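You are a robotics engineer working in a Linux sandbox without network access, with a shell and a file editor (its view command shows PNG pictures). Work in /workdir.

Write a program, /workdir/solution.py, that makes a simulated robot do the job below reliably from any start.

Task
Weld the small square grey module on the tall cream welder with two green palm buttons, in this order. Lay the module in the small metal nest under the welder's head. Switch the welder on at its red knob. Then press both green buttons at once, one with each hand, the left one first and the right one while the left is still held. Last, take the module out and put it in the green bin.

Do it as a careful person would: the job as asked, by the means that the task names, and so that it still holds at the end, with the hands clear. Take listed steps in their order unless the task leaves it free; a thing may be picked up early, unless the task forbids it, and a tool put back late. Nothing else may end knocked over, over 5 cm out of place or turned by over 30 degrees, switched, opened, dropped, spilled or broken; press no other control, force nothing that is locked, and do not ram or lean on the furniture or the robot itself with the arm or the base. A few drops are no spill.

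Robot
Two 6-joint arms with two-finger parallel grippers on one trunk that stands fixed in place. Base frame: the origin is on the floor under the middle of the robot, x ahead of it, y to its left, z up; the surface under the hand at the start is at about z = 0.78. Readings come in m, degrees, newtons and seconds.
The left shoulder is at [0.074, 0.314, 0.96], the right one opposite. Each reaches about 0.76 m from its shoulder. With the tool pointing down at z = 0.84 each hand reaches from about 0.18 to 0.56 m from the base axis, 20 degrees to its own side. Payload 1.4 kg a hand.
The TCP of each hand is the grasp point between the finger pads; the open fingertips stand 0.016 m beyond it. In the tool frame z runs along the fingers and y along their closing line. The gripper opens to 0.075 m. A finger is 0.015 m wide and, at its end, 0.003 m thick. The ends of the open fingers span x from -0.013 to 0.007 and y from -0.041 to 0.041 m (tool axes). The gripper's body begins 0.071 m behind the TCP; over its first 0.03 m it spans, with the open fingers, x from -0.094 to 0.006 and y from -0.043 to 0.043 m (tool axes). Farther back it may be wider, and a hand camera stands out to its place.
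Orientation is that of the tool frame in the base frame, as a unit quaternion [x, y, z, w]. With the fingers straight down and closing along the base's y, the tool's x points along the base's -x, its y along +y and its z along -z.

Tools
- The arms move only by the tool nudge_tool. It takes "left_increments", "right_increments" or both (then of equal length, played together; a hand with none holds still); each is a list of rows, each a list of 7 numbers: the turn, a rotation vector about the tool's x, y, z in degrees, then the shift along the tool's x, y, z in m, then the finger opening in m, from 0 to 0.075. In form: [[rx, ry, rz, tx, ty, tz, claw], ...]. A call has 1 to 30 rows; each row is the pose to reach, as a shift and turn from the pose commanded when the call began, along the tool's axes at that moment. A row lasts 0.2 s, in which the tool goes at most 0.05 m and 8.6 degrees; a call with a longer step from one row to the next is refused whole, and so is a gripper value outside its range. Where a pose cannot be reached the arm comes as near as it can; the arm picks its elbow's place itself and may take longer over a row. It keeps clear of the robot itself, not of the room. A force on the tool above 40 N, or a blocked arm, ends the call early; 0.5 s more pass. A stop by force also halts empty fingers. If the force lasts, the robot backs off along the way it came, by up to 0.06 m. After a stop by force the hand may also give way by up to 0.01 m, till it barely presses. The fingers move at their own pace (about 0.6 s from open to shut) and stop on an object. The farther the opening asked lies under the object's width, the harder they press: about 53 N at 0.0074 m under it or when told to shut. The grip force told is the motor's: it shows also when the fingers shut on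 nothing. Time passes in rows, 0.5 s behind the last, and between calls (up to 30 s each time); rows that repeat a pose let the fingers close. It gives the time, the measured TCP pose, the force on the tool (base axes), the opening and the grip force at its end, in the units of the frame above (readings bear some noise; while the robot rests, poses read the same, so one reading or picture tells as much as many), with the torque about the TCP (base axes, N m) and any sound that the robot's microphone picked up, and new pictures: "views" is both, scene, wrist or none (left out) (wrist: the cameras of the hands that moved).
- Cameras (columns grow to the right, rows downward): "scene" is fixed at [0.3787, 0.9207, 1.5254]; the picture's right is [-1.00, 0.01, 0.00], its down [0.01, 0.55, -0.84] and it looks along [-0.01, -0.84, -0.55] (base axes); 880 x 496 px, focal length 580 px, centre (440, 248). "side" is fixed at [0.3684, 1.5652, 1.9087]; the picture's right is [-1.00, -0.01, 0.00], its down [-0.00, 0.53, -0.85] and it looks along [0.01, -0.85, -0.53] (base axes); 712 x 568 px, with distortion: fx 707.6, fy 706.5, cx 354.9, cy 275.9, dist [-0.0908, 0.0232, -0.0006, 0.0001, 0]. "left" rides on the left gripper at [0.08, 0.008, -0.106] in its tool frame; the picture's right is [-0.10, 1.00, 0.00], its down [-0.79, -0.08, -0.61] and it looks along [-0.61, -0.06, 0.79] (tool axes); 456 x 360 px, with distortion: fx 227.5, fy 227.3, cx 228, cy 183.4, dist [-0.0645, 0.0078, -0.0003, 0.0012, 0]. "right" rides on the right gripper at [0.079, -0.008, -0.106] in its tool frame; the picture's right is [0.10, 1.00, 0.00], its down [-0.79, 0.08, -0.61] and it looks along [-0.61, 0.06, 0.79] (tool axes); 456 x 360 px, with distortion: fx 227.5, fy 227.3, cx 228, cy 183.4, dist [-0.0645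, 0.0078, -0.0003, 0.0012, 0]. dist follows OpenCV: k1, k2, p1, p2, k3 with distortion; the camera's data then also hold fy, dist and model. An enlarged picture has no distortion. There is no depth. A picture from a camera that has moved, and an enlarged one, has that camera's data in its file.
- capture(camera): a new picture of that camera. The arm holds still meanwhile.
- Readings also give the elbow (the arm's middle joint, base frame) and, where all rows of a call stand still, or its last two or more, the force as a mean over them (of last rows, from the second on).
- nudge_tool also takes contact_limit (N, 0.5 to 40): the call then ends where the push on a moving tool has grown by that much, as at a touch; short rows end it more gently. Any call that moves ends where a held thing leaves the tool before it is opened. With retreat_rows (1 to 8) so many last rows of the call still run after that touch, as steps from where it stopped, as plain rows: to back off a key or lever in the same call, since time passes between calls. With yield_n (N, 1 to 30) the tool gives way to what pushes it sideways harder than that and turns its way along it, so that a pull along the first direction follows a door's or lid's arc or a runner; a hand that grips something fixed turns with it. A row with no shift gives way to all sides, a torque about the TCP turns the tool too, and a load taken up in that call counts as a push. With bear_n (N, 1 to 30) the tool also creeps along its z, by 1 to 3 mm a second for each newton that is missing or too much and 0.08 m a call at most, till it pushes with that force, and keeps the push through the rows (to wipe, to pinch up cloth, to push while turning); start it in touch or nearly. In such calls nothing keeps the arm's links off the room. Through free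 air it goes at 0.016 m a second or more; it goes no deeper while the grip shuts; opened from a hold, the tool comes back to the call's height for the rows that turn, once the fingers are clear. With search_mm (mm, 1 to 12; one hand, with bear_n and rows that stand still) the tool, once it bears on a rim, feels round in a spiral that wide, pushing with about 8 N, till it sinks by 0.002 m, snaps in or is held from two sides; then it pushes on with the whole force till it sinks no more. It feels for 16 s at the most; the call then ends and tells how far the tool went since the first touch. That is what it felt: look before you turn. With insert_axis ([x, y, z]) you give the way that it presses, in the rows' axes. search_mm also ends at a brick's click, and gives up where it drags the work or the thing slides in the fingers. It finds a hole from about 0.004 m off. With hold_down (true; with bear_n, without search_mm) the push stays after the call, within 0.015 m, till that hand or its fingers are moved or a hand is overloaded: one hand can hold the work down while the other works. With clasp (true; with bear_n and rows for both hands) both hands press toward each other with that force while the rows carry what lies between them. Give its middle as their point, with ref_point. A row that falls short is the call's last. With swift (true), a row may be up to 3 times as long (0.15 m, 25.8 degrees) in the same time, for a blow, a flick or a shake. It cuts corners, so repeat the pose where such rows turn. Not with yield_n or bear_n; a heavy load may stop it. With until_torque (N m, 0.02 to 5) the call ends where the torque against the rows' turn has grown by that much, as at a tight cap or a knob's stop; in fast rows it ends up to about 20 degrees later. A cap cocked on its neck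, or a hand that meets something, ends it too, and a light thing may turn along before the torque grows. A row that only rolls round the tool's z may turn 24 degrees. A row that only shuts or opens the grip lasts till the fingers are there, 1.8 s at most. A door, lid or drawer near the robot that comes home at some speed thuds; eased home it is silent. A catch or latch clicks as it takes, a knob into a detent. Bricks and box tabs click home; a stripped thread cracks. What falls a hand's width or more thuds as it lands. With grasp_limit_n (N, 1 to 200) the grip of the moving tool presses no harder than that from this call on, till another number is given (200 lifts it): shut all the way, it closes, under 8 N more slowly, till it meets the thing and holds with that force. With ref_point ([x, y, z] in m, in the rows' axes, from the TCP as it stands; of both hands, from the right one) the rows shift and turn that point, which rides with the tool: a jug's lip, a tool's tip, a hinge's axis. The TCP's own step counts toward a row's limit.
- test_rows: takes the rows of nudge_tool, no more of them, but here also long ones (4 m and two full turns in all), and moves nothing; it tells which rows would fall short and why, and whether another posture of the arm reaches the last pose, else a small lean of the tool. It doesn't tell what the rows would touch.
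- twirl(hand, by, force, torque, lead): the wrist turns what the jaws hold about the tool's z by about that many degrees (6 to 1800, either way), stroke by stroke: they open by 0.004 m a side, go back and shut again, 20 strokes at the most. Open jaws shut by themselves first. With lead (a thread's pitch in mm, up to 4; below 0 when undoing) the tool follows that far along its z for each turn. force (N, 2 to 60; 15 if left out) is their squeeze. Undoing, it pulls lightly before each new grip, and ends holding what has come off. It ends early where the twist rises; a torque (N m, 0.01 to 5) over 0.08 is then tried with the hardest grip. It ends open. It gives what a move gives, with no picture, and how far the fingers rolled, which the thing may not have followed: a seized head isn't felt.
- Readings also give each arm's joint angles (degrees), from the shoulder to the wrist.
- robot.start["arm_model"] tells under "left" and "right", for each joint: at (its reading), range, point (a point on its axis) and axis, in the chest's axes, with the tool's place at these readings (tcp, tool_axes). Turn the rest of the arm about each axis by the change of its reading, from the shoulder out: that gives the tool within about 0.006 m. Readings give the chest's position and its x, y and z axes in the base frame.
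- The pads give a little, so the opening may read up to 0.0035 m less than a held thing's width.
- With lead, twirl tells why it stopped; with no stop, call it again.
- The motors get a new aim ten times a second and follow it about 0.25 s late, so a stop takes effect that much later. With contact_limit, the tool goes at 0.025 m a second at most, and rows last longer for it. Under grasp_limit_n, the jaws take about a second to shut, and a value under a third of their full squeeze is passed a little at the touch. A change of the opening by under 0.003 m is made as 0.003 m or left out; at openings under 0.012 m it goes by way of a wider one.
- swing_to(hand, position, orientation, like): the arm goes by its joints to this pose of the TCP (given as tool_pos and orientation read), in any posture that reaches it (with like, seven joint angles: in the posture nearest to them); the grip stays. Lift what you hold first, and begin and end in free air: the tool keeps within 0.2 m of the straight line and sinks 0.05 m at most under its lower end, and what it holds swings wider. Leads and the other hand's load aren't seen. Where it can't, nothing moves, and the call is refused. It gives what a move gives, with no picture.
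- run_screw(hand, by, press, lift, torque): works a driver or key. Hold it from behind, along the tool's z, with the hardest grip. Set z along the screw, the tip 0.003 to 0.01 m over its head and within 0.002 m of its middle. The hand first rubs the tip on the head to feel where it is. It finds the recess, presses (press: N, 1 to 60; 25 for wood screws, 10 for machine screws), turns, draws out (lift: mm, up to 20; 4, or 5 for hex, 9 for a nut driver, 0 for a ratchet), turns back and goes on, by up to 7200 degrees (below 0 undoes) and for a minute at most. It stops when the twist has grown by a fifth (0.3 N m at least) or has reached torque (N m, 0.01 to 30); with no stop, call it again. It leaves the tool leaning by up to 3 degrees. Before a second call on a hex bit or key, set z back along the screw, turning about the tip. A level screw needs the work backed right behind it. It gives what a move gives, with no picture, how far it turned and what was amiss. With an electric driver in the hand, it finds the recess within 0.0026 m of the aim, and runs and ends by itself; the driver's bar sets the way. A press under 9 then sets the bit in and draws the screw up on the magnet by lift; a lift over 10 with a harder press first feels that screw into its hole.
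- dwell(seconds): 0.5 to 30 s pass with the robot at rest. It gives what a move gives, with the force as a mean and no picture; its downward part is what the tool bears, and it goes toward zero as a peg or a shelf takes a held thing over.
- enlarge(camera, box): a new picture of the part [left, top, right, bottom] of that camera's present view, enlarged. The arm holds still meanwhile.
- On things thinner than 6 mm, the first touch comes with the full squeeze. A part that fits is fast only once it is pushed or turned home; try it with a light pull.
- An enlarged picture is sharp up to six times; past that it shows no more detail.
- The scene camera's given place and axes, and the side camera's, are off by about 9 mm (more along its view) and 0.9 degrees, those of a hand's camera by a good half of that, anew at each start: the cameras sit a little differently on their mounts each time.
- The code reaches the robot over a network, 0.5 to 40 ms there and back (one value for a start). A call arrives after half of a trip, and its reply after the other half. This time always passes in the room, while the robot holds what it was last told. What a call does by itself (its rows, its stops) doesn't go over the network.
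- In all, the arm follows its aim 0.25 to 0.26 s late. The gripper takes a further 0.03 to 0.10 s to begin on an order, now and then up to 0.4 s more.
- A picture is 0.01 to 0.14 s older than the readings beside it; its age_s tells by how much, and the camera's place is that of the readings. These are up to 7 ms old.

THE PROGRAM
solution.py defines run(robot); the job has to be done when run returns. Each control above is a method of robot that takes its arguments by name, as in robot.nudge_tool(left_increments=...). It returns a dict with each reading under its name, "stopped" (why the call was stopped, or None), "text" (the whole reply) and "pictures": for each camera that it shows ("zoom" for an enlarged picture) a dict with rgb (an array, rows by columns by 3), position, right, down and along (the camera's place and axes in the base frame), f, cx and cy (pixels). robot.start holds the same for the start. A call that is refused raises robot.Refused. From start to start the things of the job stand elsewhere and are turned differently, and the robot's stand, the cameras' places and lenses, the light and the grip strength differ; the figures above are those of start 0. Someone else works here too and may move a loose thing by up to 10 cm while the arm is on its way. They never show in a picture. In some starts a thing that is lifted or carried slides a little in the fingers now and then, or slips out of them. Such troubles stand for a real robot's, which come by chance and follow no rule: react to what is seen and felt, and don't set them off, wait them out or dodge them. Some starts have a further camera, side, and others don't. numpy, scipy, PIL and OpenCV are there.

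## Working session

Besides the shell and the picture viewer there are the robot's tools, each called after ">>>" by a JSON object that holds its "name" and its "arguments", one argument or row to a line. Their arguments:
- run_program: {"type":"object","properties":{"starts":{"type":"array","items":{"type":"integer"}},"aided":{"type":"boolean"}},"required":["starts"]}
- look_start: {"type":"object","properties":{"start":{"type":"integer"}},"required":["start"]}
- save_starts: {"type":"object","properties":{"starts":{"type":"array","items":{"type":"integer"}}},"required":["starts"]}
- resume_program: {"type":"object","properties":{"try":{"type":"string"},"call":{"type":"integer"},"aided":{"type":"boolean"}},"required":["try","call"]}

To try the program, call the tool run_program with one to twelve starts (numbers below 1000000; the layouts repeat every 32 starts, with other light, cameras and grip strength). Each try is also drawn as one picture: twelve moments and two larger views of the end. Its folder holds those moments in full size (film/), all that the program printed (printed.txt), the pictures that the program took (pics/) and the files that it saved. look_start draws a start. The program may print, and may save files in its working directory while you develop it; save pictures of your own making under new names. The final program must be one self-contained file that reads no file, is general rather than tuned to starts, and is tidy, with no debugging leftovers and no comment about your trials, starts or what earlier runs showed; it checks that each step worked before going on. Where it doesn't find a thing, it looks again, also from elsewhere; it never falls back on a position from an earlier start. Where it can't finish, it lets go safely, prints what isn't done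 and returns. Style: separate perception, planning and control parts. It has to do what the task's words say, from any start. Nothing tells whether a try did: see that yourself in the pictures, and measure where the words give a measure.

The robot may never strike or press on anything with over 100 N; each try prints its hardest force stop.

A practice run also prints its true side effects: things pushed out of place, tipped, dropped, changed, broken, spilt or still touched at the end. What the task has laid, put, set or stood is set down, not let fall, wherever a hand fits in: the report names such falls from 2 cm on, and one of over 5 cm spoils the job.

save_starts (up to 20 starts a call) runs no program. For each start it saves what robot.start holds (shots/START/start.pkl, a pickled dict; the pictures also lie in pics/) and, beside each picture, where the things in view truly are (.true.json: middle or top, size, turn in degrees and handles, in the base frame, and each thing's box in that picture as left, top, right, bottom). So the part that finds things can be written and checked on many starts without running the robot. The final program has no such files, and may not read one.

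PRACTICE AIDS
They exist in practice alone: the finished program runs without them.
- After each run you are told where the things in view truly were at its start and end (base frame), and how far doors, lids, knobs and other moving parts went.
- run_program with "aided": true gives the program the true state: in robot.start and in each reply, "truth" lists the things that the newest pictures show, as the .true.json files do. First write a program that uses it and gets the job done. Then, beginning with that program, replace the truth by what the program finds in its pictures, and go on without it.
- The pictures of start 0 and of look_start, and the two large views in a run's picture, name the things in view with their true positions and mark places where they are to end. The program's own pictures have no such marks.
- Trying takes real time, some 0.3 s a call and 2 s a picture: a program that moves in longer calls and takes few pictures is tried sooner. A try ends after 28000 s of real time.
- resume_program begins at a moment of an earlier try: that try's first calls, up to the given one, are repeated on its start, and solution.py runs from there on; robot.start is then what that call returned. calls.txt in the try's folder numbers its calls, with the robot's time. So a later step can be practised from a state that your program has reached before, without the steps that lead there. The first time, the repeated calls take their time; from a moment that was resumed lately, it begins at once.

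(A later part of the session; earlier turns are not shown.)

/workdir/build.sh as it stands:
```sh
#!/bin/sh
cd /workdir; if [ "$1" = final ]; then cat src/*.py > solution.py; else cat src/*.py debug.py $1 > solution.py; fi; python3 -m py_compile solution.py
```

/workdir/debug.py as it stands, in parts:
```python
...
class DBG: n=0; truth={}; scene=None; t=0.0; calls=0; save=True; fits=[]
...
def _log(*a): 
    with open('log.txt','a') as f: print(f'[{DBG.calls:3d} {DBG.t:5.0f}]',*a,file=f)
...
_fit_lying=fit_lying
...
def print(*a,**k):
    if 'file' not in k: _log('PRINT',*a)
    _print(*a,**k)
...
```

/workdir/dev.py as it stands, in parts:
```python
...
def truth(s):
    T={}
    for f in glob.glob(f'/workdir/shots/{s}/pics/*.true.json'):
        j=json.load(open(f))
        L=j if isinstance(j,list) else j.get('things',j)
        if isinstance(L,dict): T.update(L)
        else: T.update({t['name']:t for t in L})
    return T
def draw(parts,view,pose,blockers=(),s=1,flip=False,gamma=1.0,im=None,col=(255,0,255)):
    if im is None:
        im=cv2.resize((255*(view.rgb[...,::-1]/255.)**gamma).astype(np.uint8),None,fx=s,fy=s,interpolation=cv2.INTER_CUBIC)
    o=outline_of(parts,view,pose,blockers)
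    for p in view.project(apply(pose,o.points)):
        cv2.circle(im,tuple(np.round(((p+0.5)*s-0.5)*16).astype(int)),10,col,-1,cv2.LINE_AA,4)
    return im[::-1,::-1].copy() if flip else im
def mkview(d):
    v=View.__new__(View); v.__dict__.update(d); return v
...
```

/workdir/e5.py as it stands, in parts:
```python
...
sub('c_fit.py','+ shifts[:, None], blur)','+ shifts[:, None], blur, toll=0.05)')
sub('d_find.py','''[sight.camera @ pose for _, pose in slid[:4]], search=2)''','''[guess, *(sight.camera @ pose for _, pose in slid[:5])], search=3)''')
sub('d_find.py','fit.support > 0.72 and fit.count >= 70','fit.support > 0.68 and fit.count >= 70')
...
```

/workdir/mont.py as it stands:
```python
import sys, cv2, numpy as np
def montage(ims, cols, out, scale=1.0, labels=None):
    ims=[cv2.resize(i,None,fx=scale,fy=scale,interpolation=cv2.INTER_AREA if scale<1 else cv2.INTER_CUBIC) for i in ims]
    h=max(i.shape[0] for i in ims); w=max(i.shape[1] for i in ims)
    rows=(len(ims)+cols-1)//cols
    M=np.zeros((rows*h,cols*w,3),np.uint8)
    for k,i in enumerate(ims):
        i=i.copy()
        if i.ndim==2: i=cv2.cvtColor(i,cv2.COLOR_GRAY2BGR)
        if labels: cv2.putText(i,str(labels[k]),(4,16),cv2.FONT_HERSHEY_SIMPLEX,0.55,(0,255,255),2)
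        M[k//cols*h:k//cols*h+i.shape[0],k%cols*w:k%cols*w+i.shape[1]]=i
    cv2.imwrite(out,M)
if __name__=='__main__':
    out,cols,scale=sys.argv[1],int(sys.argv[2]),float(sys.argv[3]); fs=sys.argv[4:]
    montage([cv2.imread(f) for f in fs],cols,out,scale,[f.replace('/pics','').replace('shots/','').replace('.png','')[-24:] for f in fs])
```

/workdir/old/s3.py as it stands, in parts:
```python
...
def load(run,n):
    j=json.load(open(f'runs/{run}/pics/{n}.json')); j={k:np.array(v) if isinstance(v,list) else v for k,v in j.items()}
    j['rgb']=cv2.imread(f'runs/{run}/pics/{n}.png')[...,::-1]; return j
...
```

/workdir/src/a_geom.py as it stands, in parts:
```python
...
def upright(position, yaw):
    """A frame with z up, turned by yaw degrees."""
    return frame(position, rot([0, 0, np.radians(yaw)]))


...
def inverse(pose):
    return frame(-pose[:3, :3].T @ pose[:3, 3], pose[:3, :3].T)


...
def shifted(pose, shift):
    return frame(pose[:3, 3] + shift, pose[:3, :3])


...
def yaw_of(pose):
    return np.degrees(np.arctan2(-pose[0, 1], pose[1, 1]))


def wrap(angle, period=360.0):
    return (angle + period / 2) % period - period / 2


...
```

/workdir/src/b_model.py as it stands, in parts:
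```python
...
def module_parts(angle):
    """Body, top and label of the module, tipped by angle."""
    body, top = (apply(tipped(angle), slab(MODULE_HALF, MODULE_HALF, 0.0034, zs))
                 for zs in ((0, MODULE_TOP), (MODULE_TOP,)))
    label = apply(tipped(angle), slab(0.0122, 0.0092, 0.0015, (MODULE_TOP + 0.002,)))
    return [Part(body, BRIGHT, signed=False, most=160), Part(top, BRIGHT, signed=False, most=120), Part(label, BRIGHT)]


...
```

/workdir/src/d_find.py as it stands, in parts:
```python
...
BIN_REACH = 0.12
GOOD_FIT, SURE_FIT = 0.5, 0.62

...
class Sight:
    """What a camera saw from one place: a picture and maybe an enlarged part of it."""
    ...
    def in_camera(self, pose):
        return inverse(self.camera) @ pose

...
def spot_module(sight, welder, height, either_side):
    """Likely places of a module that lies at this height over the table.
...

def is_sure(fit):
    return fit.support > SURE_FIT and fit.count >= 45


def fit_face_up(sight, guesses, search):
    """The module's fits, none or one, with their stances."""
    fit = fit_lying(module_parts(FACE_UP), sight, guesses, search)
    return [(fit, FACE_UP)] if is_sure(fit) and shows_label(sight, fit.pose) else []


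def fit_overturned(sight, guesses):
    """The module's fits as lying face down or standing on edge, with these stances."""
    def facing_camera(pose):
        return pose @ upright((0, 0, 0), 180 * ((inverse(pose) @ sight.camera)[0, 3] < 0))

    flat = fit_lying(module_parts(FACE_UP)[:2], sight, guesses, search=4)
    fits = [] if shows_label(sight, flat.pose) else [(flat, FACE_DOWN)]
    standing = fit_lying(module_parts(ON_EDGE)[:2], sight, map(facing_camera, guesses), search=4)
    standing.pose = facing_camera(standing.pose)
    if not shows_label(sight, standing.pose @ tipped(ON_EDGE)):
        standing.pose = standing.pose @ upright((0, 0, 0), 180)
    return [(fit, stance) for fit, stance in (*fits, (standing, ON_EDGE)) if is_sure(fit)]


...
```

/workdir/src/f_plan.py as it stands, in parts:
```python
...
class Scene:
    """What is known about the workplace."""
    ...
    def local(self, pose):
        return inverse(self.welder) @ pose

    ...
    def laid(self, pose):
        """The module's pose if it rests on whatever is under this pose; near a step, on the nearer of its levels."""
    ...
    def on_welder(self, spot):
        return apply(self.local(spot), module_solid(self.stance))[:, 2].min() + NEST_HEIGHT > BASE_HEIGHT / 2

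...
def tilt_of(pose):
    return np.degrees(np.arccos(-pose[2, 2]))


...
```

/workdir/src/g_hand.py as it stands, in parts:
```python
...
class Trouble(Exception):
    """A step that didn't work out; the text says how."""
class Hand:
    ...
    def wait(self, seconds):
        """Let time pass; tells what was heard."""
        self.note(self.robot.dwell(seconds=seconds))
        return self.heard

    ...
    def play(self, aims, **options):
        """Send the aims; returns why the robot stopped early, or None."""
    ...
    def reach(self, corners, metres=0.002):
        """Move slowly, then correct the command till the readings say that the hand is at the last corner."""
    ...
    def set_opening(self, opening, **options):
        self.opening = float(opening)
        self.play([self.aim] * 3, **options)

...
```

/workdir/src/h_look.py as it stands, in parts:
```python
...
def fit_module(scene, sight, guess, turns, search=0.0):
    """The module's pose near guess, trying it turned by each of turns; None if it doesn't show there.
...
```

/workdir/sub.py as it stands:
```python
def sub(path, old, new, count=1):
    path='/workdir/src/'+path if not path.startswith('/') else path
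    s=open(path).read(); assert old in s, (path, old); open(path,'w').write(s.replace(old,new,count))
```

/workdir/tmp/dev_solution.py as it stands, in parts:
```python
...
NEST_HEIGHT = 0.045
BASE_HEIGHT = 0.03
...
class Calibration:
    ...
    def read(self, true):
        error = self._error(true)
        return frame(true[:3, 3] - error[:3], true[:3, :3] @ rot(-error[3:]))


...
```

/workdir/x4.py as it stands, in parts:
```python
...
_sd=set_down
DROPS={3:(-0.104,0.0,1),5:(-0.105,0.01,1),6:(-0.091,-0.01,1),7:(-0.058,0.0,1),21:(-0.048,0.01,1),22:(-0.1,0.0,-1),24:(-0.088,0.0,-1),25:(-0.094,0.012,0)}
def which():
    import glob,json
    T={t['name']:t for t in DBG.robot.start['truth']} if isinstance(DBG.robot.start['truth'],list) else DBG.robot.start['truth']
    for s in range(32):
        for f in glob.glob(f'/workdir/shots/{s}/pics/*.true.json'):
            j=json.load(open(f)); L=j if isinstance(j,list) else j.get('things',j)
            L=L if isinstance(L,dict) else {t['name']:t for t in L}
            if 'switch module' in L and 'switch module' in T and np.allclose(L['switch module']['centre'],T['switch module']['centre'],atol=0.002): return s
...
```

```bash
cd /workdir && cat debug.py; echo ------; cat x4.py; echo ------; cat lg.sh sm.sh; echo -----; cat t35.py; echo ----; cat t3.py; cat dev.py
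```

```text
# ======== development only
import os, sys, time, pickle
np.set_printoptions(precision=1, suppress=True, linewidth=200)
class DBG: n=0; truth={}; scene=None; t=0.0; calls=0; save=True; fits=[]
_U=np.array([1e3,1e3,1e3,57.3,57.3,57.3])
def _log(*a): 
    with open('log.txt','a') as f: print(f'[{DBG.calls:3d} {DBG.t:5.0f}]',*a,file=f)
def _draw(parts,sight,pose,name):
    ims=[]
    for v in sight.views:
        im=v.rgb[...,::-1].copy(); s=560/im.shape[1] if im.shape[1]/im.shape[0]>560/440 else 440/im.shape[0]
        im=cv2.resize(im,None,fx=s,fy=s,interpolation=cv2.INTER_CUBIC)
        o=outline_of(parts,v,sight.in_camera(pose),sight.blockers)
        for p in v.project(apply(sight.in_camera(pose),o.points)):
            cv2.circle(im,tuple(int(q) for q in np.round(((p+0.5)*s-0.5)*16)),14,(255,0,255),-1,cv2.LINE_AA,4)
        im=im[::-1,::-1]; ims.append(np.pad(im,((0,441-im.shape[0]),(0,0),(0,0))))
    cv2.imwrite(f'f{DBG.n:03d}_{name}.jpg',np.hstack(ims)); DBG.n+=1
def _keep(name,parts,sight,guess,extra):
    DBG.fits.append(dict(n=DBG.n,name=name,views=[{**v.__dict__,'_maps':{}} for v in sight.views],camera=sight.camera.copy(),blockers=sight.blockers,guess=guess,truth=dict(DBG.truth),
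        scene=None if DBG.scene is None else {k:getattr(DBG.scene,k) for k in ('welder','bin','module','edge','knob')},**extra))
_fit_near=fit_near
def fit_near(parts,sight,guess,sigmas,pivot=np.eye(4),search=0.0):
    fit=_fit_near(parts,sight,guess,sigmas,pivot,search); who=sys._getframe(1).f_code.co_name
    if who not in ('<listcomp>','fit_lying'):
        _log(f'f{DBG.n} {who} sup {fit.support:.2f} n {fit.count}',untwist(inverse(guess)@fit.pose)*_U)
        _keep(who,parts,sight,guess,dict(sigmas=sigmas,pivot=pivot,search=search,fit=fit.pose)); _draw(parts,sight,fit.pose,who)
    return fit
_fit_lying=fit_lying
def fit_lying(parts,sight,guesses,*a,**k):
    fit=_fit_lying(parts,sight,guesses,*a,**k); who=sys._getframe(1).f_code.co_name
    name={'fit_module':'switch module','fit_bin':'parts bin'}.get(who); L=DBG.scene.local(fit.pose); txt=''
    if name in DBG.truth:
        T=DBG.truth[name]; N=np.array(DBG.nest); tr=np.r_[T['centre'][:2],T['foot_top_z'][0]]-N
        txt=f"err {(L[:3,3]-tr)*1e3} {wrap(yaw_of(L)-T['yaw'],90):.1f} true {tr*1e3} {wrap(T['yaw'],90):.1f} tilt {T['tilt']}"
    _log(f'f{DBG.n} {who} sup {fit.support:.2f} n {fit.count} at {L[:3,3]*1e3} {wrap(yaw_of(L),90):.1f} tilt {np.degrees(np.arccos(min(1,L[2,2]))):.1f}',txt)
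    _keep(who,parts,sight,guesses[0],dict(fit=fit.pose)); _draw(parts,sight,fit.pose,who)
    return fit
_si=Scene.__init__
def _init(self,*a): _si(self,*a); DBG.scene=self
Scene.__init__=_init
_pt=plan_transfer
def plan_transfer(scene,*a):
    t=_pt(scene,*a)
    if t is not None:
        L=scene.local(t.target); _log(f'PLAN {t.hand.side} tilt {np.degrees(np.arccos(-t.grip[2,2])):.0f} yaw {yaw_of(t.source):.0f} -> {L[:3,3]*1e3} {yaw_of(L):.0f} cost {t.cost:.1f} edge {scene.edge}',
          'room',1e3*scene.room(t.hand,scene.approach(t.source,t.grip),.075,None,True)[0].min().round(4),1e3*scene.room(t.hand,scene.approach(t.target,t.grip),RELEASE_OPENING,t.grip,True)[0].min().round(4))
    cv2.imwrite(f'clutter{DBG.n:03d}.png',255*scene.clutter[::-1,::-1].astype(np.uint8))
    return t
_feel=Hand.feel
def _f(self,pose,*a,**k):
    r=_feel(self,pose,*a,**k); _log('feel',self.side,f'short {r*1e3:.1f}','miss',(self.pose[:3,3]-pose[:3,3])*1e3,'rot',untwist(inverse(pose)@self.pose)[3:]*57.3,_where(self)); return r
def _where(h):
    if not DBG.truth: return ''
    h.robot.capture(camera=h.side); T=DBG.truth['switch module']
    return f"TRUE {(np.r_[T['centre'][:2],T['foot_top_z'][0]]-DBG.nest)*1e3} yaw {wrap(T['yaw'],90):.0f} tilt {T['tilt']}"
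Hand.feel=_f
_so=Hand.set_opening
def _s(self,o,**k):
    r=_so(self,o,**k); _log('opening',self.side,o,'->',self.width); return r
Hand.set_opening=_s
class _Robot:
    def __init__(s,r): s._r=r; s._note(r.start); DBG.robot=s
    def _note(s,rep):
        DBG.t=rep.get('t',DBG.t); T=rep.get('truth')
        if 'left_wrist_force' in rep: DBG.last=rep
        if T:
            DBG.truth.update({t['name']:t for t in T} if isinstance(T,list) else T)
            if 'ultrasonic welder nest' in DBG.truth: DBG.nest=DBG.truth['ultrasonic welder nest']['top']
    def __getattr__(s,k):
        a=getattr(s._r,k)
        if k in('Refused','start'): return a
        def call(**kw):
            rep=a(**kw); DBG.calls+=1; s._note(rep)
            if rep.get('stopped'): _log('STOPPED',rep['stopped'])
            for line in rep.get('text','').split('\n'):
                if any(w in line.lower() for w in('sound','heard','click','thud','reach','short')): _log('TEXT',line[:300])
            return rep
        return call
_run=run
_print=print
def print(*a,**k):
    if 'file' not in k: _log('PRINT',*a)
    _print(*a,**k)
def run(robot):
    try: _run(_Robot(robot))
    finally:
        pickle.dump((DBG.moves,DBG.plays,DBG.arms),open('moves.pkl','wb'))
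        if DBG.save: pickle.dump(DBG.fits,open('fits.pkl','wb'))
        _log('END cpu',time.process_time())
_move=Hand.move
DBG.moves=[]
def _p(self,corners,*a,**k):
    r0=self.read; _move(self,corners,*a,**k); miss=(self.pose[:3,3]-corners[-1][:3,3])*1e3
    who=sys._getframe(1).f_code.co_name; who+='<'+sys._getframe(2).f_code.co_name
    DBG.moves.append(dict(who=who,miss=miss,rot=gap_between(self.pose,corners[-1])[1],held=self.grip is not None))
    if VERBOSE: _log('  ',who,self.side,'read+',(self.read[:3,3]-r0[:3,3])*1e3,'miss',miss)
Hand.move=_p
VERBOSE=True

_pd=Hand.push_down
def _pdn(self,pose,n):
    r=_pd(self,pose,n); DBG.robot.capture(camera='scene')
    _log('push',self.side,(self.pose[:3,3]-pose[:3,3])*1e3,DBG.last[self.side+'_wrist_force'],{k[18:]:round(v['now'],4) for k,v in DBG.truth.items() if k.startswith('ultra') and 'now' in v and 'power' not in k}); return r
Hand.push_down=_pdn

DBG.plays=[]
_fo=Hand.follow
def _fol(self,reply,aims):
    before=self.aim; r0=self.read; _fo(self,reply,aims)
    real=getattr(self,'real',before); self.real=real@inverse(before)@self.aim
    who=[sys._getframe(k).f_code.co_name for k in range(2,7)]
    DBG.plays.append(dict(side=self.side,who=who,aims=[real@inverse(before)@a for a in aims],real=self.real,r0=r0,read=self.read,held=self.grip is not None,stopped=bool(reply['stopped']),force=reply[self.side+'_wrist_force'],t=reply['t'],joints=reply[self.side+'_joint angles']))
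    DBG.arms={**getattr(DBG,'arms',{}),self.side:self.arm.__dict__}
Hand.follow=_fol

_co=Hand.correct
def _cor(self,pose):
    r0=self.read; _co(self,pose); _log('   correct',self.side,'read+',(self.read[:3,3]-r0[:3,3])*1e3,'miss',(self.pose[:3,3]-pose[:3,3])*1e3,f'{gap_between(self.pose,pose)[1]:.1f}')
Hand.correct=_cor
------

# drop experiment
_sd=set_down
DROPS={3:(-0.104,0.0,1),5:(-0.105,0.01,1),6:(-0.091,-0.01,1),7:(-0.058,0.0,1),21:(-0.048,0.01,1),22:(-0.1,0.0,-1),24:(-0.088,0.0,-1),25:(-0.094,0.012,0)}
def which():
    import glob,json
    T={t['name']:t for t in DBG.robot.start['truth']} if isinstance(DBG.robot.start['truth'],list) else DBG.robot.start['truth']
    for s in range(32):
        for f in glob.glob(f'/workdir/shots/{s}/pics/*.true.json'):
            j=json.load(open(f)); L=j if isinstance(j,list) else j.get('things',j)
            L=L if isinstance(L,dict) else {t['name']:t for t in L}
            if 'switch module' in L and 'switch module' in T and np.allclose(L['switch module']['centre'],T['switch module']['centre'],atol=0.002): return s
class Done(Exception): pass
def set_down(scene,hand,spot,tolerance):
    if not scene.on_welder(spot): return _sd(scene,hand,spot,tolerance)
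    x,y,way=DROPS[which()]
    g=hand.grip; at=lambda x: shifted(spot@g,[x,y,0.016])
    hand.reach([at(x-0.012*way)])
    hand.opening=0.06; hand.carry(None)
    hand.play([shifted(hand.aim,[0.006*way*k,0,0]) for k in range(1,4)])
    hand.wait(1.0)
    DBG.robot.capture(camera='scene'); DBG.robot.capture(camera='left'); T=DBG.truth['switch module']
    print('dropped at',x,y,way,'->',(np.array(T['centre'])-DBG.nest)*1e3,T['yaw'],T['tilt'],T['foot_top_z'])
    scene.module=scene.laid(at(x)@inverse(NEST_GRIPS[0])); scene.fallen=scene.ever_fallen=True
    let_go(scene,hand); place=scene.module[:3,3]; scene.module=None; S=[]
    for dist,n in ((FAR,3),(NEAR,2)):
        for _ in visit(scene,hand,scene.viewpoints(hand,place if dist==FAR else np.array(T['centre'])-[0,0,0.01],dist)[:n]):
            sight=hand.look(None if dist==FAR else T['centre']+box(*[(-0.045,0.045)]*2,(-0.02,0.02))); register(scene,hand,sight)
            S.append(dict(views=[{**v.__dict__,'_maps':{}} for v in sight.views],camera=sight.camera,blockers=sight.blockers,welder=scene.welder,bin=scene.bin,edge=scene.edge,truth=dict(DBG.truth),place=place))
    pickle.dump(S,open('drop.pkl','wb'))
    raise Done
_run2=run
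def run(robot):
    try: _run2(robot)
    except Done: pass
------
#!/bin/sh
# lg.sh run [pattern]
grep -hE "${2:-.}" /workdir/runs/$1*/log.txt | sed 's/  */ /g; s/\[ /[/g; s/the force on the tool changed.*//' | cut -c1-${3:-200}
#!/bin/sh
# sm.sh RUNNO : one short block per start
for d in /workdir/runs/$1_start*; do echo "== $(basename $d) $(tail -1 $d/log.txt)"; grep -hE 'PLAN|Trying|Stopped|STOPPED|wasn|TEXT' $d/log.txt | sed 's/  */ /g; s/\[ /[/g; s/edge -0.[0-9]*//; s/\(\.[0-9]\)[0-9]\{3,\}/\1/g; s/TEXT heard: //; s/the force on the tool changed.*//' | cut -c1-130 | awk '{ if ($0 ~ /\] (click|thud)/) {printf "%s; ", $0; f=1} else { if(f) print ""; f=0; print } } END{if(f) print ""}'; done
-----
from t3 import *
from multiprocessing import Pool
def samples(s,n):
    sc=scene_of(s); T=truth(s); rng=np.random.default_rng(s); out=[]
    sk=skin([module_solid()])
    while len(out)<n:
        a=rng.uniform(0,6.283); d=rng.uniform(0.05,0.1)
        p=upright(sc.module[:3,3]+[d*np.cos(a),d*np.sin(a),0],yaw_of(sc.module)+rng.uniform(-10,10))
        pts=apply(p,sk); L=sc.local(p)
        if L[0,3]<-0.204+0.03: continue
        if box_distance(pts,sc.welder,welder_boxes(),np.zeros(len(pts),bool)).min()<0.004: continue
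        if np.linalg.norm(p[:2,3]-T['insulating tape']['centre'][:2])<0.07: continue
        if sc.from_bin(pts).min()<0.004: continue
        out.append(p)
    return sc,out
def work(s):
    sc,P=samples(s,int(sys.argv[1])); res=[]
    for p in P:
        sc.module=p; t=plan_transfer(sc,[sc.welder],NEST_GRIPS); L=sc.local(p)
        res.append((s,p,t is not None,f'{s} abs({p[0,3]:.3f},{p[1,3]:.3f}) rel({L[0,3]:.3f},{L[1,3]:.3f}) yaw {wrap(yaw_of(p),90):.0f} {show(sc,t)}'))
    return res
if __name__=='__main__':
    R=sum(Pool(2).map(work,range(32)),[])
    pickle.dump([r[:3] for r in R],open('tmp/moved.pkl','wb'))
    print(len(R),'fail',sum(not r[2] for r in R))
    for r in R:
        if not r[2]: print(r[3])
----
from dev import *
class R: pass
def scene_of(s):
    st=pickle.load(open(f'shots/{s}/start.pkl','rb')); T=truth(s); r=R(); r.start=st
    H={k:Hand(r,k) for k in ('left','right')}
    sc=Scene(H,upright(T['ultrasonic welder nest']['top'],0)); sc.edge=-0.204
    f=lambda k: upright([*T[k]['centre'][:2],.78],T[k]['yaw'])
    sc.module=f('switch module'); sc.bin=f('parts bin')
    c=apply(sc.welder,grid(*TABLE_PATCH,0,CELL)); sc.clutter=np.linalg.norm(c[...,:2]-T['insulating tape']['centre'][:2],axis=-1)<.036
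    return sc
def show(sc,t):
    if t is None: return 'NONE'
    L=sc.local(t.target); tilt=np.degrees(np.arccos(-t.grip[2,2]))
    return f'{t.hand.side[0]}{tilt:.0f} y{yaw_of(t.source):.0f}->({L[0,3]:.2f},{L[1,3]:.2f},{yaw_of(L):.0f}) c{t.cost:.1f} d{1e3*sc.room(t.hand,sc.approach(t.source,t.grip),.075,None,True)[0].min():.0f}/{1e3*sc.room(t.hand,sc.approach(t.target,t.grip),RELEASE_OPENING,t.grip,True)[0].min():.0f}'
if __name__=='__main__':
  for s in map(int,sys.argv[1:]):
    sc=scene_of(s); out=[]; t0=time.time()
    for targets,grips,done in (([sc.welder],NEST_GRIPS,lambda: sc.in_nest(sc.module,.004)),(bin_spots(sc),FREE_GRIPS,lambda: sc.in_bin(sc.module))):
        for k in range(4):
            t=plan_transfer(sc,targets,grips); out.append(show(sc,t))
            if t is None: sc.module=sc.welder; break
            sc.module=t.target
            if done(): break
    print(s,' | '.join(out),round(time.time()-t0),flush=True)
import json, pickle, glob, os, sys, time
for _f in sorted(glob.glob('/workdir/src/*.py')): exec(compile(open(_f).read(),_f,'exec'))
from mont import montage
np.set_printoptions(precision=4, suppress=True, linewidth=200)
def truth(s):
    T={}
    for f in glob.glob(f'/workdir/shots/{s}/pics/*.true.json'):
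        j=json.load(open(f))
        L=j if isinstance(j,list) else j.get('things',j)
        if isinstance(L,dict): T.update(L)
        else: T.update({t['name']:t for t in L})
    return T
def draw(parts,view,pose,blockers=(),s=1,flip=False,gamma=1.0,im=None,col=(255,0,255)):
    if im is None:
        im=cv2.resize((255*(view.rgb[...,::-1]/255.)**gamma).astype(np.uint8),None,fx=s,fy=s,interpolation=cv2.INTER_CUBIC)
    o=outline_of(parts,view,pose,blockers)
    for p in view.project(apply(pose,o.points)):
        cv2.circle(im,tuple(np.round(((p+0.5)*s-0.5)*16).astype(int)),10,col,-1,cv2.LINE_AA,4)
    return im[::-1,::-1].copy() if flip else im
def mkview(d):
    v=View.__new__(View); v.__dict__.update(d); return v
def survey(pattern='runs/01[23]_start*/log.pkl'):
    for f in sorted(glob.glob(pattern)):
        T,log=pickle.load(open(f,'rb'))
        for tag,side,views,cam,bl,fit,W,pose,read in log:
            yield f.split('/')[1],T,tag,side,Sight([mkview(d) for d in views],cam,bl),fit,W
```

```bash
cd /workdir && python3 - <<'E'
s=open('debug.py').read()
s=s.replace("if who not in ('<listcomp>','fit_lying'):","if who not in ('<listcomp>','<genexpr>','fit_lying'):")
s=s.replace("name={'fit_module':'switch module','fit_bin':'parts bin'}","name={'fit_module':'switch module','fit_face_up':'switch module','fit_overturned':'switch module','fit_bin':'parts bin'}")
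s=s.replace("    fit=_fit_lying(parts,sight,guesses,*a,**k); who","    guesses=list(guesses); fit=_fit_lying(parts,sight,guesses,*a,**k); who")
s+='''
_pr=plan_righting
def plan_righting(scene):
    t=_pr(scene)
    if t is None: _log('PLAN righting NONE stance',scene.stance)
    else:
        L=scene.local(t.target); _log(f'PLAN righting stance {scene.stance}->{t.end_stance} {t.hand.side} tilt {tilt_of(t.grip):.0f} yaw {yaw_of(t.source):.0f} -> {L[:3,3]*1e3} {yaw_of(L):.0f} tilt {tilt_of(t.target@t.grip):.0f} cost {t.cost:.1f}')
    return t
'''
open('debug.py','w').write(s)
s=open('x4.py').read()
i=s.index("class Done")
s=s[:i]+'''
DROPPED=[]
def set_down(scene,hand,spot,tolerance):
    if DROPPED or not scene.on_welder(spot): return _sd(scene,hand,spot,tolerance)
    DROPPED.append(1)
    x,y,way=DROPS[which()]
    g=hand.grip; at=lambda x: shifted(spot@g,[x,y,0.016])
    hand.reach([at(x-0.012*way)])
    hand.opening=0.06; hand.grip=None
    hand.play([shifted(hand.aim,[0.006*way*k,0,0]) for k in range(1,4)])
    hand.wait(1.0); hand.set_opening(0.0); hand.grip=g
    DBG.robot.capture(camera='scene'); DBG.robot.capture(camera='left'); T=DBG.truth['switch module']
    print('dropped at',x,y,way,'->',(np.array(T['centre'])-DBG.nest)*1e3,T['yaw'],T['tilt'],T['foot_top_z'])
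    raise Trouble('the module slipped out of the fingers')
'''
open('x5.py','w').write(s)
E
./build.sh x5.py && cat > t39.py <<'E'
from t3 import *
# offline check of overturned detection on saved drop views
for run in ('032_start3','032_start25','032_start5'):
    S=pickle.load(open(f'runs/{run}/drop.pkl','rb'))
    for d in S:
        sight=Sight([mkview(v) for v in d['views']],d['camera'],d['blockers'])
        sc=Scene({},d['welder']); sc.bin=d['bin']; sc.edge=d['edge']; sc.ever_fallen=True
        T=d['truth']['switch module']; N=np.array(d['truth']['ultrasonic welder nest']['top'])
        t0=time.time(); tried=0
        for height in (0, BASE_HEIGHT, NEST_HEIGHT):
            for place in spot_module(sight, sc.welder, height, True):
                guess = sc.laid(upright(place, 0))
                if sc.module is None and abs(guess[2, 3] - place[2]) < 0.006:
                    tried+=1
                    found = fit_module(sc, sight, guess, range(0, 180, 30))
                    sc.module = None if found is None else sc.laid(found)
        if sc.module is None: print(run,'none',tried,round(time.time()-t0,1))
        else:
            L=sc.local(sc.module); print(run,'stance',sc.stance,'err',(L[:2,3]-(np.array(T['centre'])-N)[:2])*1e3,round(wrap(yaw_of(L)-T['yaw'],90),1),'true tilt',T['tilt'],tried,round(time.time()-t0,1))
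E
python3 t39.py
```

```text
032_start3 stance 180 err [-0.1495  0.649 ] -0.5 true tilt 180 3 3.3
032_start3 stance 180 err [-0.9471 -1.3059] 0.5 true tilt 180 1 1.6
032_start3 stance 180 err [0.8024 0.8375] -0.8 true tilt 180 2 2.7
032_start3 stance 180 err [-0.9597  0.2917] -0.4 true tilt 180 2 3.3
032_start3 stance 90 err [ -63.6336 -163.6217] -44.3 true tilt 180 3 4.7
032_start25 stance 90 err [  67.2716 -129.9478] -9.9 true tilt 180 2 2.5
032_start25 stance 180 err [ 1.5457 -4.1085] 0.8 true tilt 180 2 1.9
032_start25 stance 90 err [ -89.5461 -225.6333] 15.4 true tilt 180 1 1.5
032_start25 stance 180 err [0.2307 0.1664] 0.3 true tilt 180 5 4.5
032_start25 stance 180 err [13.6458  6.3032] -0.1 true tilt 180 2 2.3
032_start5 stance 0 err [0.1583 0.1766] -0.5 true tilt 0 1 0.6
032_start5 stance 0 err [0.1121 1.7707] -0.4 true tilt 0 1 0.6
032_start5 stance 0 err [ 0.24   -0.9296] -0.5 true tilt 0 1 0.6
032_start5 stance 0 err [ 1.5021 -0.0172] -0.1 true tilt 0 1 0.7
032_start5 stance 0 err [0.4246 0.802 ] -0.3 true tilt 0 1 0.8
```

```bash
cd /workdir && cat > t39.py <<'E'
from t3 import *
import dev
ims=[]
_fo=fit_overturned
def fo(sight,guesses):
    r=_fo(sight,guesses)
    for fit,st in r:
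        print('    cand',st,round(fit.support,2),fit.count,(inverse(W)@fit.pose)[:3,3]*1e3)
        im=draw(module_parts(ON_EDGE if st==90 else 0)[:2],sight.views[0],sight.in_camera(fit.pose),sight.blockers,s=1.4,flip=True)
        cv2.putText(im,f'{run} {st} {fit.support:.2f} {fit.count}',(5,20),0,0.6,(0,255,255),2)
        ims.append(im)
    return r
dev.fit_overturned=fo
for run in ('032_start3','032_start25'):
    S=pickle.load(open(f'runs/{run}/drop.pkl','rb'))
    for d in S:
        sight=Sight([mkview(v) for v in d['views']],d['camera'],d['blockers']); W=d['welder']
        sc=Scene({},d['welder']); sc.bin=d['bin']; sc.edge=d['edge']; sc.ever_fallen=True
        T=d['truth']['switch module']; N=np.array(d['truth']['ultrasonic welder nest']['top'])
        t0=time.time(); tried=0
        for height in (0, BASE_HEIGHT, NEST_HEIGHT):
            for place in spot_module(sight, sc.welder, height, True):
                guess = sc.laid(upright(place, 0))
                if sc.module is None and abs(guess[2, 3] - place[2]) < 0.006:
                    tried+=1
                    found = fit_module(sc, sight, guess, range(0, 180, 30))
                    sc.module = None if found is None else sc.laid(found)
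        print(run,(np.array(T['centre'])-N)*1e3)
while len(ims)%4: ims.append(ims[0]*0)
cv2.imwrite('tmp/o.jpg',cv2.resize(np.vstack([np.hstack(ims[i:i+4]) for i in range(0,len(ims),4)]),None,fx=0.75,fy=0.75,interpolation=cv2.INTER_AREA))
E
python3 t39.py
```

```text
    cand 180 0.82 131 [-160.1495   36.649   -44.6248]
032_start3 [-160.   36.  -35.]
    cand 180 0.82 127 [-160.9471   34.6941  -44.2165]
032_start3 [-160.   36.  -35.]
    cand 180 0.87 102 [-159.1976   36.8375  -46.3583]
032_start3 [-160.   36.  -35.]
    cand 180 0.93 423 [-160.9597   36.2917  -43.604 ]
032_start3 [-160.   36.  -35.]
    cand 90 0.63 67 [-223.6336 -127.6217  -44.9048]
032_start3 [-160.   36.  -35.]
    cand 90 0.62 74 [ -77.7284 -115.9478  -46.3089]
032_start25 [-145.   14.  -35.]
    cand 180 0.86 103 [-143.4543    9.8915  -48.0001]
032_start25 [-145.   14.  -35.]
    cand 90 0.63 99 [-234.5461 -211.6333  -44.2362]
032_start25 [-145.   14.  -35.]
    cand 180 0.89 410 [-144.7693   14.1664  -44.0075]
032_start25 [-145.   14.  -35.]
    cand 180 0.83 374 [-131.3542   20.3032  -49.3681]
032_start25 [-145.   14.  -35.]
```

View /workdir/tmp/o.jpg

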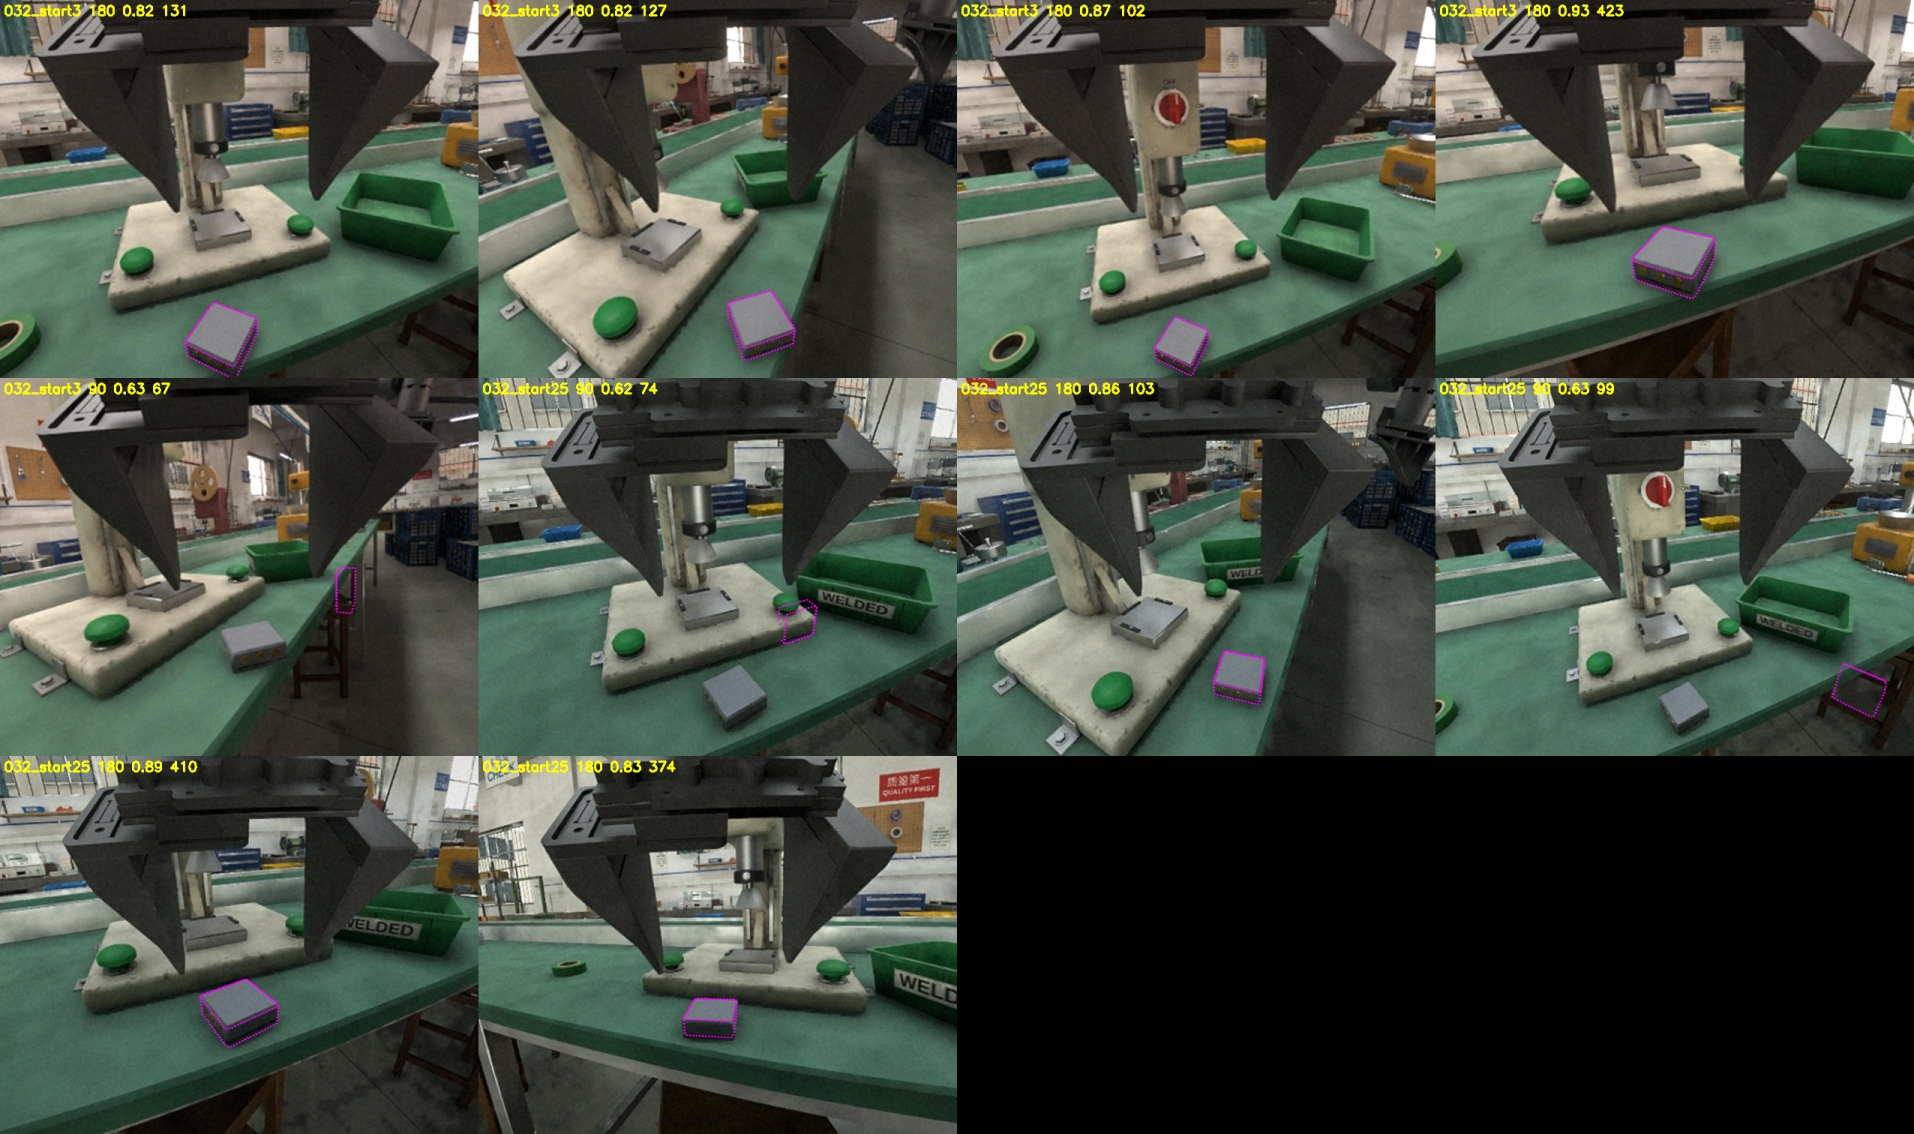

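```bash
cd /workdir && python3 - <<'E'
from sub import sub
sub('d_find.py','GOOD_FIT, SURE_FIT = 0.5, 0.62','GOOD_FIT, SURE_FIT, SURE_WITHOUT_LABEL = 0.5, 0.62, 0.72')
sub('d_find.py','''def is_sure(fit):
    return fit.support > SURE_FIT and fit.count >= 45
''','''def is_sure(fit, least):
    return fit.support > least and fit.count >= 45
''')
sub('d_find.py','if is_sure(fit) and shows_label','if is_sure(fit, SURE_FIT) and shows_label')
sub('d_find.py','(standing, ON_EDGE)) if is_sure(fit)]','(standing, ON_EDGE)) if is_sure(fit, SURE_WITHOUT_LABEL)]')
E
python3 t39.py; ./build.sh x5.py
```

```text
    cand 180 0.82 131 [-160.1495   36.649   -44.6248]
032_start3 [-160.   36.  -35.]
    cand 180 0.82 127 [-160.9471   34.6941  -44.2165]
032_start3 [-160.   36.  -35.]
    cand 180 0.87 102 [-159.1976   36.8375  -46.3583]
032_start3 [-160.   36.  -35.]
    cand 180 0.93 423 [-160.9597   36.2917  -43.604 ]
032_start3 [-160.   36.  -35.]
    cand 180 0.86 391 [-159.9752   32.5097  -44.7461]
032_start3 [-160.   36.  -35.]
    cand 90 0.82 72 [-104.4762 -243.6488  -39.8783]
032_start25 [-145.   14.  -35.]
    cand 180 0.86 103 [-143.4543    9.8915  -48.0001]
032_start25 [-145.   14.  -35.]
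    cand 180 0.77 92 [-143.9727   14.6385  -46.0783]
032_start25 [-145.   14.  -35.]
    cand 180 0.89 410 [-144.7693   14.1664  -44.0075]
032_start25 [-145.   14.  -35.]
    cand 180 0.83 374 [-131.3542   20.3032  -49.3681]
032_start25 [-145.   14.  -35.]
```

>>> {"name": "run_program", "arguments": {
  "starts": [3,25],
  "aided": true
}}

```text
start 3: the program ran to its end; ended at 372 s after 280 calls; force stops 0; side effects: none; picture: runs/033_start3/film.png
truly, at the start (base frame, m): switch module middle [0.519, 0.21, 0.79], turned 82.0 degrees; ultrasonic welder nest top [0.64, 0.05, 0.825], turned -90.0 degrees; ultrasonic welder power switch middle [0.589, 0.05, 1.07], turned to -0.0 degrees (shut 0.0, open 90.0); ultrasonic welder left palm button middle [0.59, 0.165, 0.822], slid to -0.0 (shut 0.0, open 0.004); ultrasonic welder right palm button middle [0.59, -0.065, 0.822], slid to -0.0 (shut 0.0, open 0.004); parts bin middle [0.588, -0.254, 0.81], turned 127.0 degrees; insulating tape middle [0.54, 0.301, 0.789], turned 0.0 degrees; ultrasonic welder tool middle [0.64, 0.05, 0.91], slid to -0.0 (shut 0.0, open 0.012); ultrasonic welder ram middle [0.64, 0.05, 1.008], slid to -0.0 (shut 0.0, open 0.06); cross screwdriver middle [0.6, -0.68, 0.795], turned 15.0 degrees
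truly, at the end (base frame, m): switch module middle [0.585, -0.245, 0.794], turned -143.0 degrees; ultrasonic welder nest top [0.64, 0.05, 0.825], turned -90.0 degrees; ultrasonic welder power switch middle [0.589, 0.05, 1.07], turned to 90.0 degrees (shut 0.0, open 90.0); ultrasonic welder left palm button middle [0.59, 0.165, 0.822], slid to -0.0 (shut 0.0, open 0.004); ultrasonic welder right palm button middle [0.59, -0.065, 0.822], slid to -0.0 (shut 0.0, open 0.004); parts bin middle [0.588, -0.254, 0.81], turned 127.0 degrees; insulating tape middle [0.54, 0.301, 0.789], turned 0.0 degrees
truly, parts that move: ultrasonic welder power switch turns from 0 (shut) to 90 (open) degrees: -0 at the start, -0 to 90 on the way, 90 at the end; ultrasonic welder left palm button slides from 0 (shut) to 4 (open) mm: -0 at the start, -0 to 2.9 on the way, -0 at the end; ultrasonic welder right palm button slides from 0 (shut) to 4 (open) mm: -0 at the start, -0 to 4 on the way, -0 at the end; ultrasonic welder tool slides from 0 (shut) to 12 (open) mm: -0 at the start, -0 to -0 on the way, -0 at the end; ultrasonic welder ram slides from 0 (shut) to 60 (open) mm: -0 at the start, -0 to -0 on the way, -0 at the end
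dropped at -0.104 0.0 1 -> [-167.  -12.  -35.] 101.0 180 [0.78, 0.8]
Trying again: the module slipped out of the fingers.
Trying again: the module slipped out of the fingers.
Done: lay the module in the nest.
Done: switch the welder on.
Done: press both green buttons.
Trying again: the module slipped out of the fingers.
Done: put the module in the green bin.

start 25: the program ran to its end; ended at 1359 s after 912 calls; force stops 0; side effects: none; picture: runs/033_start25/film.png
truly, at the start (base frame, m): switch module middle [0.519, 0.292, 0.79], turned 123.0 degrees; ultrasonic welder nest top [0.64, 0.0, 0.825], turned -90.0 degrees; ultrasonic welder power switch middle [0.589, 0.0, 1.07], turned to -0.0 degrees (shut 0.0, open 90.0); ultrasonic welder left palm button middle [0.59, 0.115, 0.822], slid to -0.0 (shut 0.0, open 0.004); ultrasonic welder right palm button middle [0.59, -0.115, 0.822], slid to -0.0 (shut 0.0, open 0.004); parts bin middle [0.597, -0.281, 0.81], turned -146.0 degrees; insulating tape middle [0.605, 0.36, 0.789], turned 0.0 degrees; ultrasonic welder tool middle [0.64, 0.0, 0.91], slid to -0.0 (shut 0.0, open 0.012); ultrasonic welder ram middle [0.64, 0.0, 1.008], slid to -0.0 (shut 0.0, open 0.06)
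truly, at the end (base frame, m): 
truly, parts that move: ultrasonic welder power switch turns from 0 (shut) to 90 (open) degrees: -0 at the start, -0 to 90 on the way, 89.8 at the end; ultrasonic welder left palm button slides from 0 (shut) to 4 (open) mm: -0 at the start, -0 to 3.7 on the way, -0 at the end; ultrasonic welder right palm button slides from 0 (shut) to 4 (open) mm: -0 at the start, -0 to 4 on the way, -0 at the end; ultrasonic welder tool slides from 0 (shut) to 12 (open) mm: -0 at the start, -0 to 6.8 on the way, -0 at the end; ultrasonic welder ram slides from 0 (shut) to 60 (open) mm: -0 at the start, -0 to 60 on the way, -0 at the end; screw station power switch turns from 0 (shut) to 90 (open) degrees: -0 at the start, -0 to -0 on the way, -0 at the end
dropped at -0.094 0.012 0 -> [-92.  12.  24.] 89.0 1 [0.838, 0.86]
Trying again: the module slipped out of the fingers.
Beginning the step again: the right hand was held up on its way.
Trying again: the module slipped out of the fingers.
Done: lay the module in the nest.
Done: switch the welder on.
Done: press both green buttons.
Trying again: the bin isn't where it was.
Trying again: the bin isn't where it was.
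Trying again: the bin isn't where it was.
Trying again: the bin isn't where it was.
Trying again: the bin isn't where it was.
Trying again: the bin isn't where it was.
Trying again: the bin isn't where it was.
Trying again: the bin isn't where it was.
Trying again: the bin isn't where it was.
Trying again: the bin isn't where it was.
Trying again: the bin isn't where it was.
Beginning the step again: the module couldn't be brought there.
Trying again: the bin isn't where it was.
Trying again: the bin isn't where it was.
Trying again: the module slipped out of the fingers.
Done: put the module in the green bin.
```

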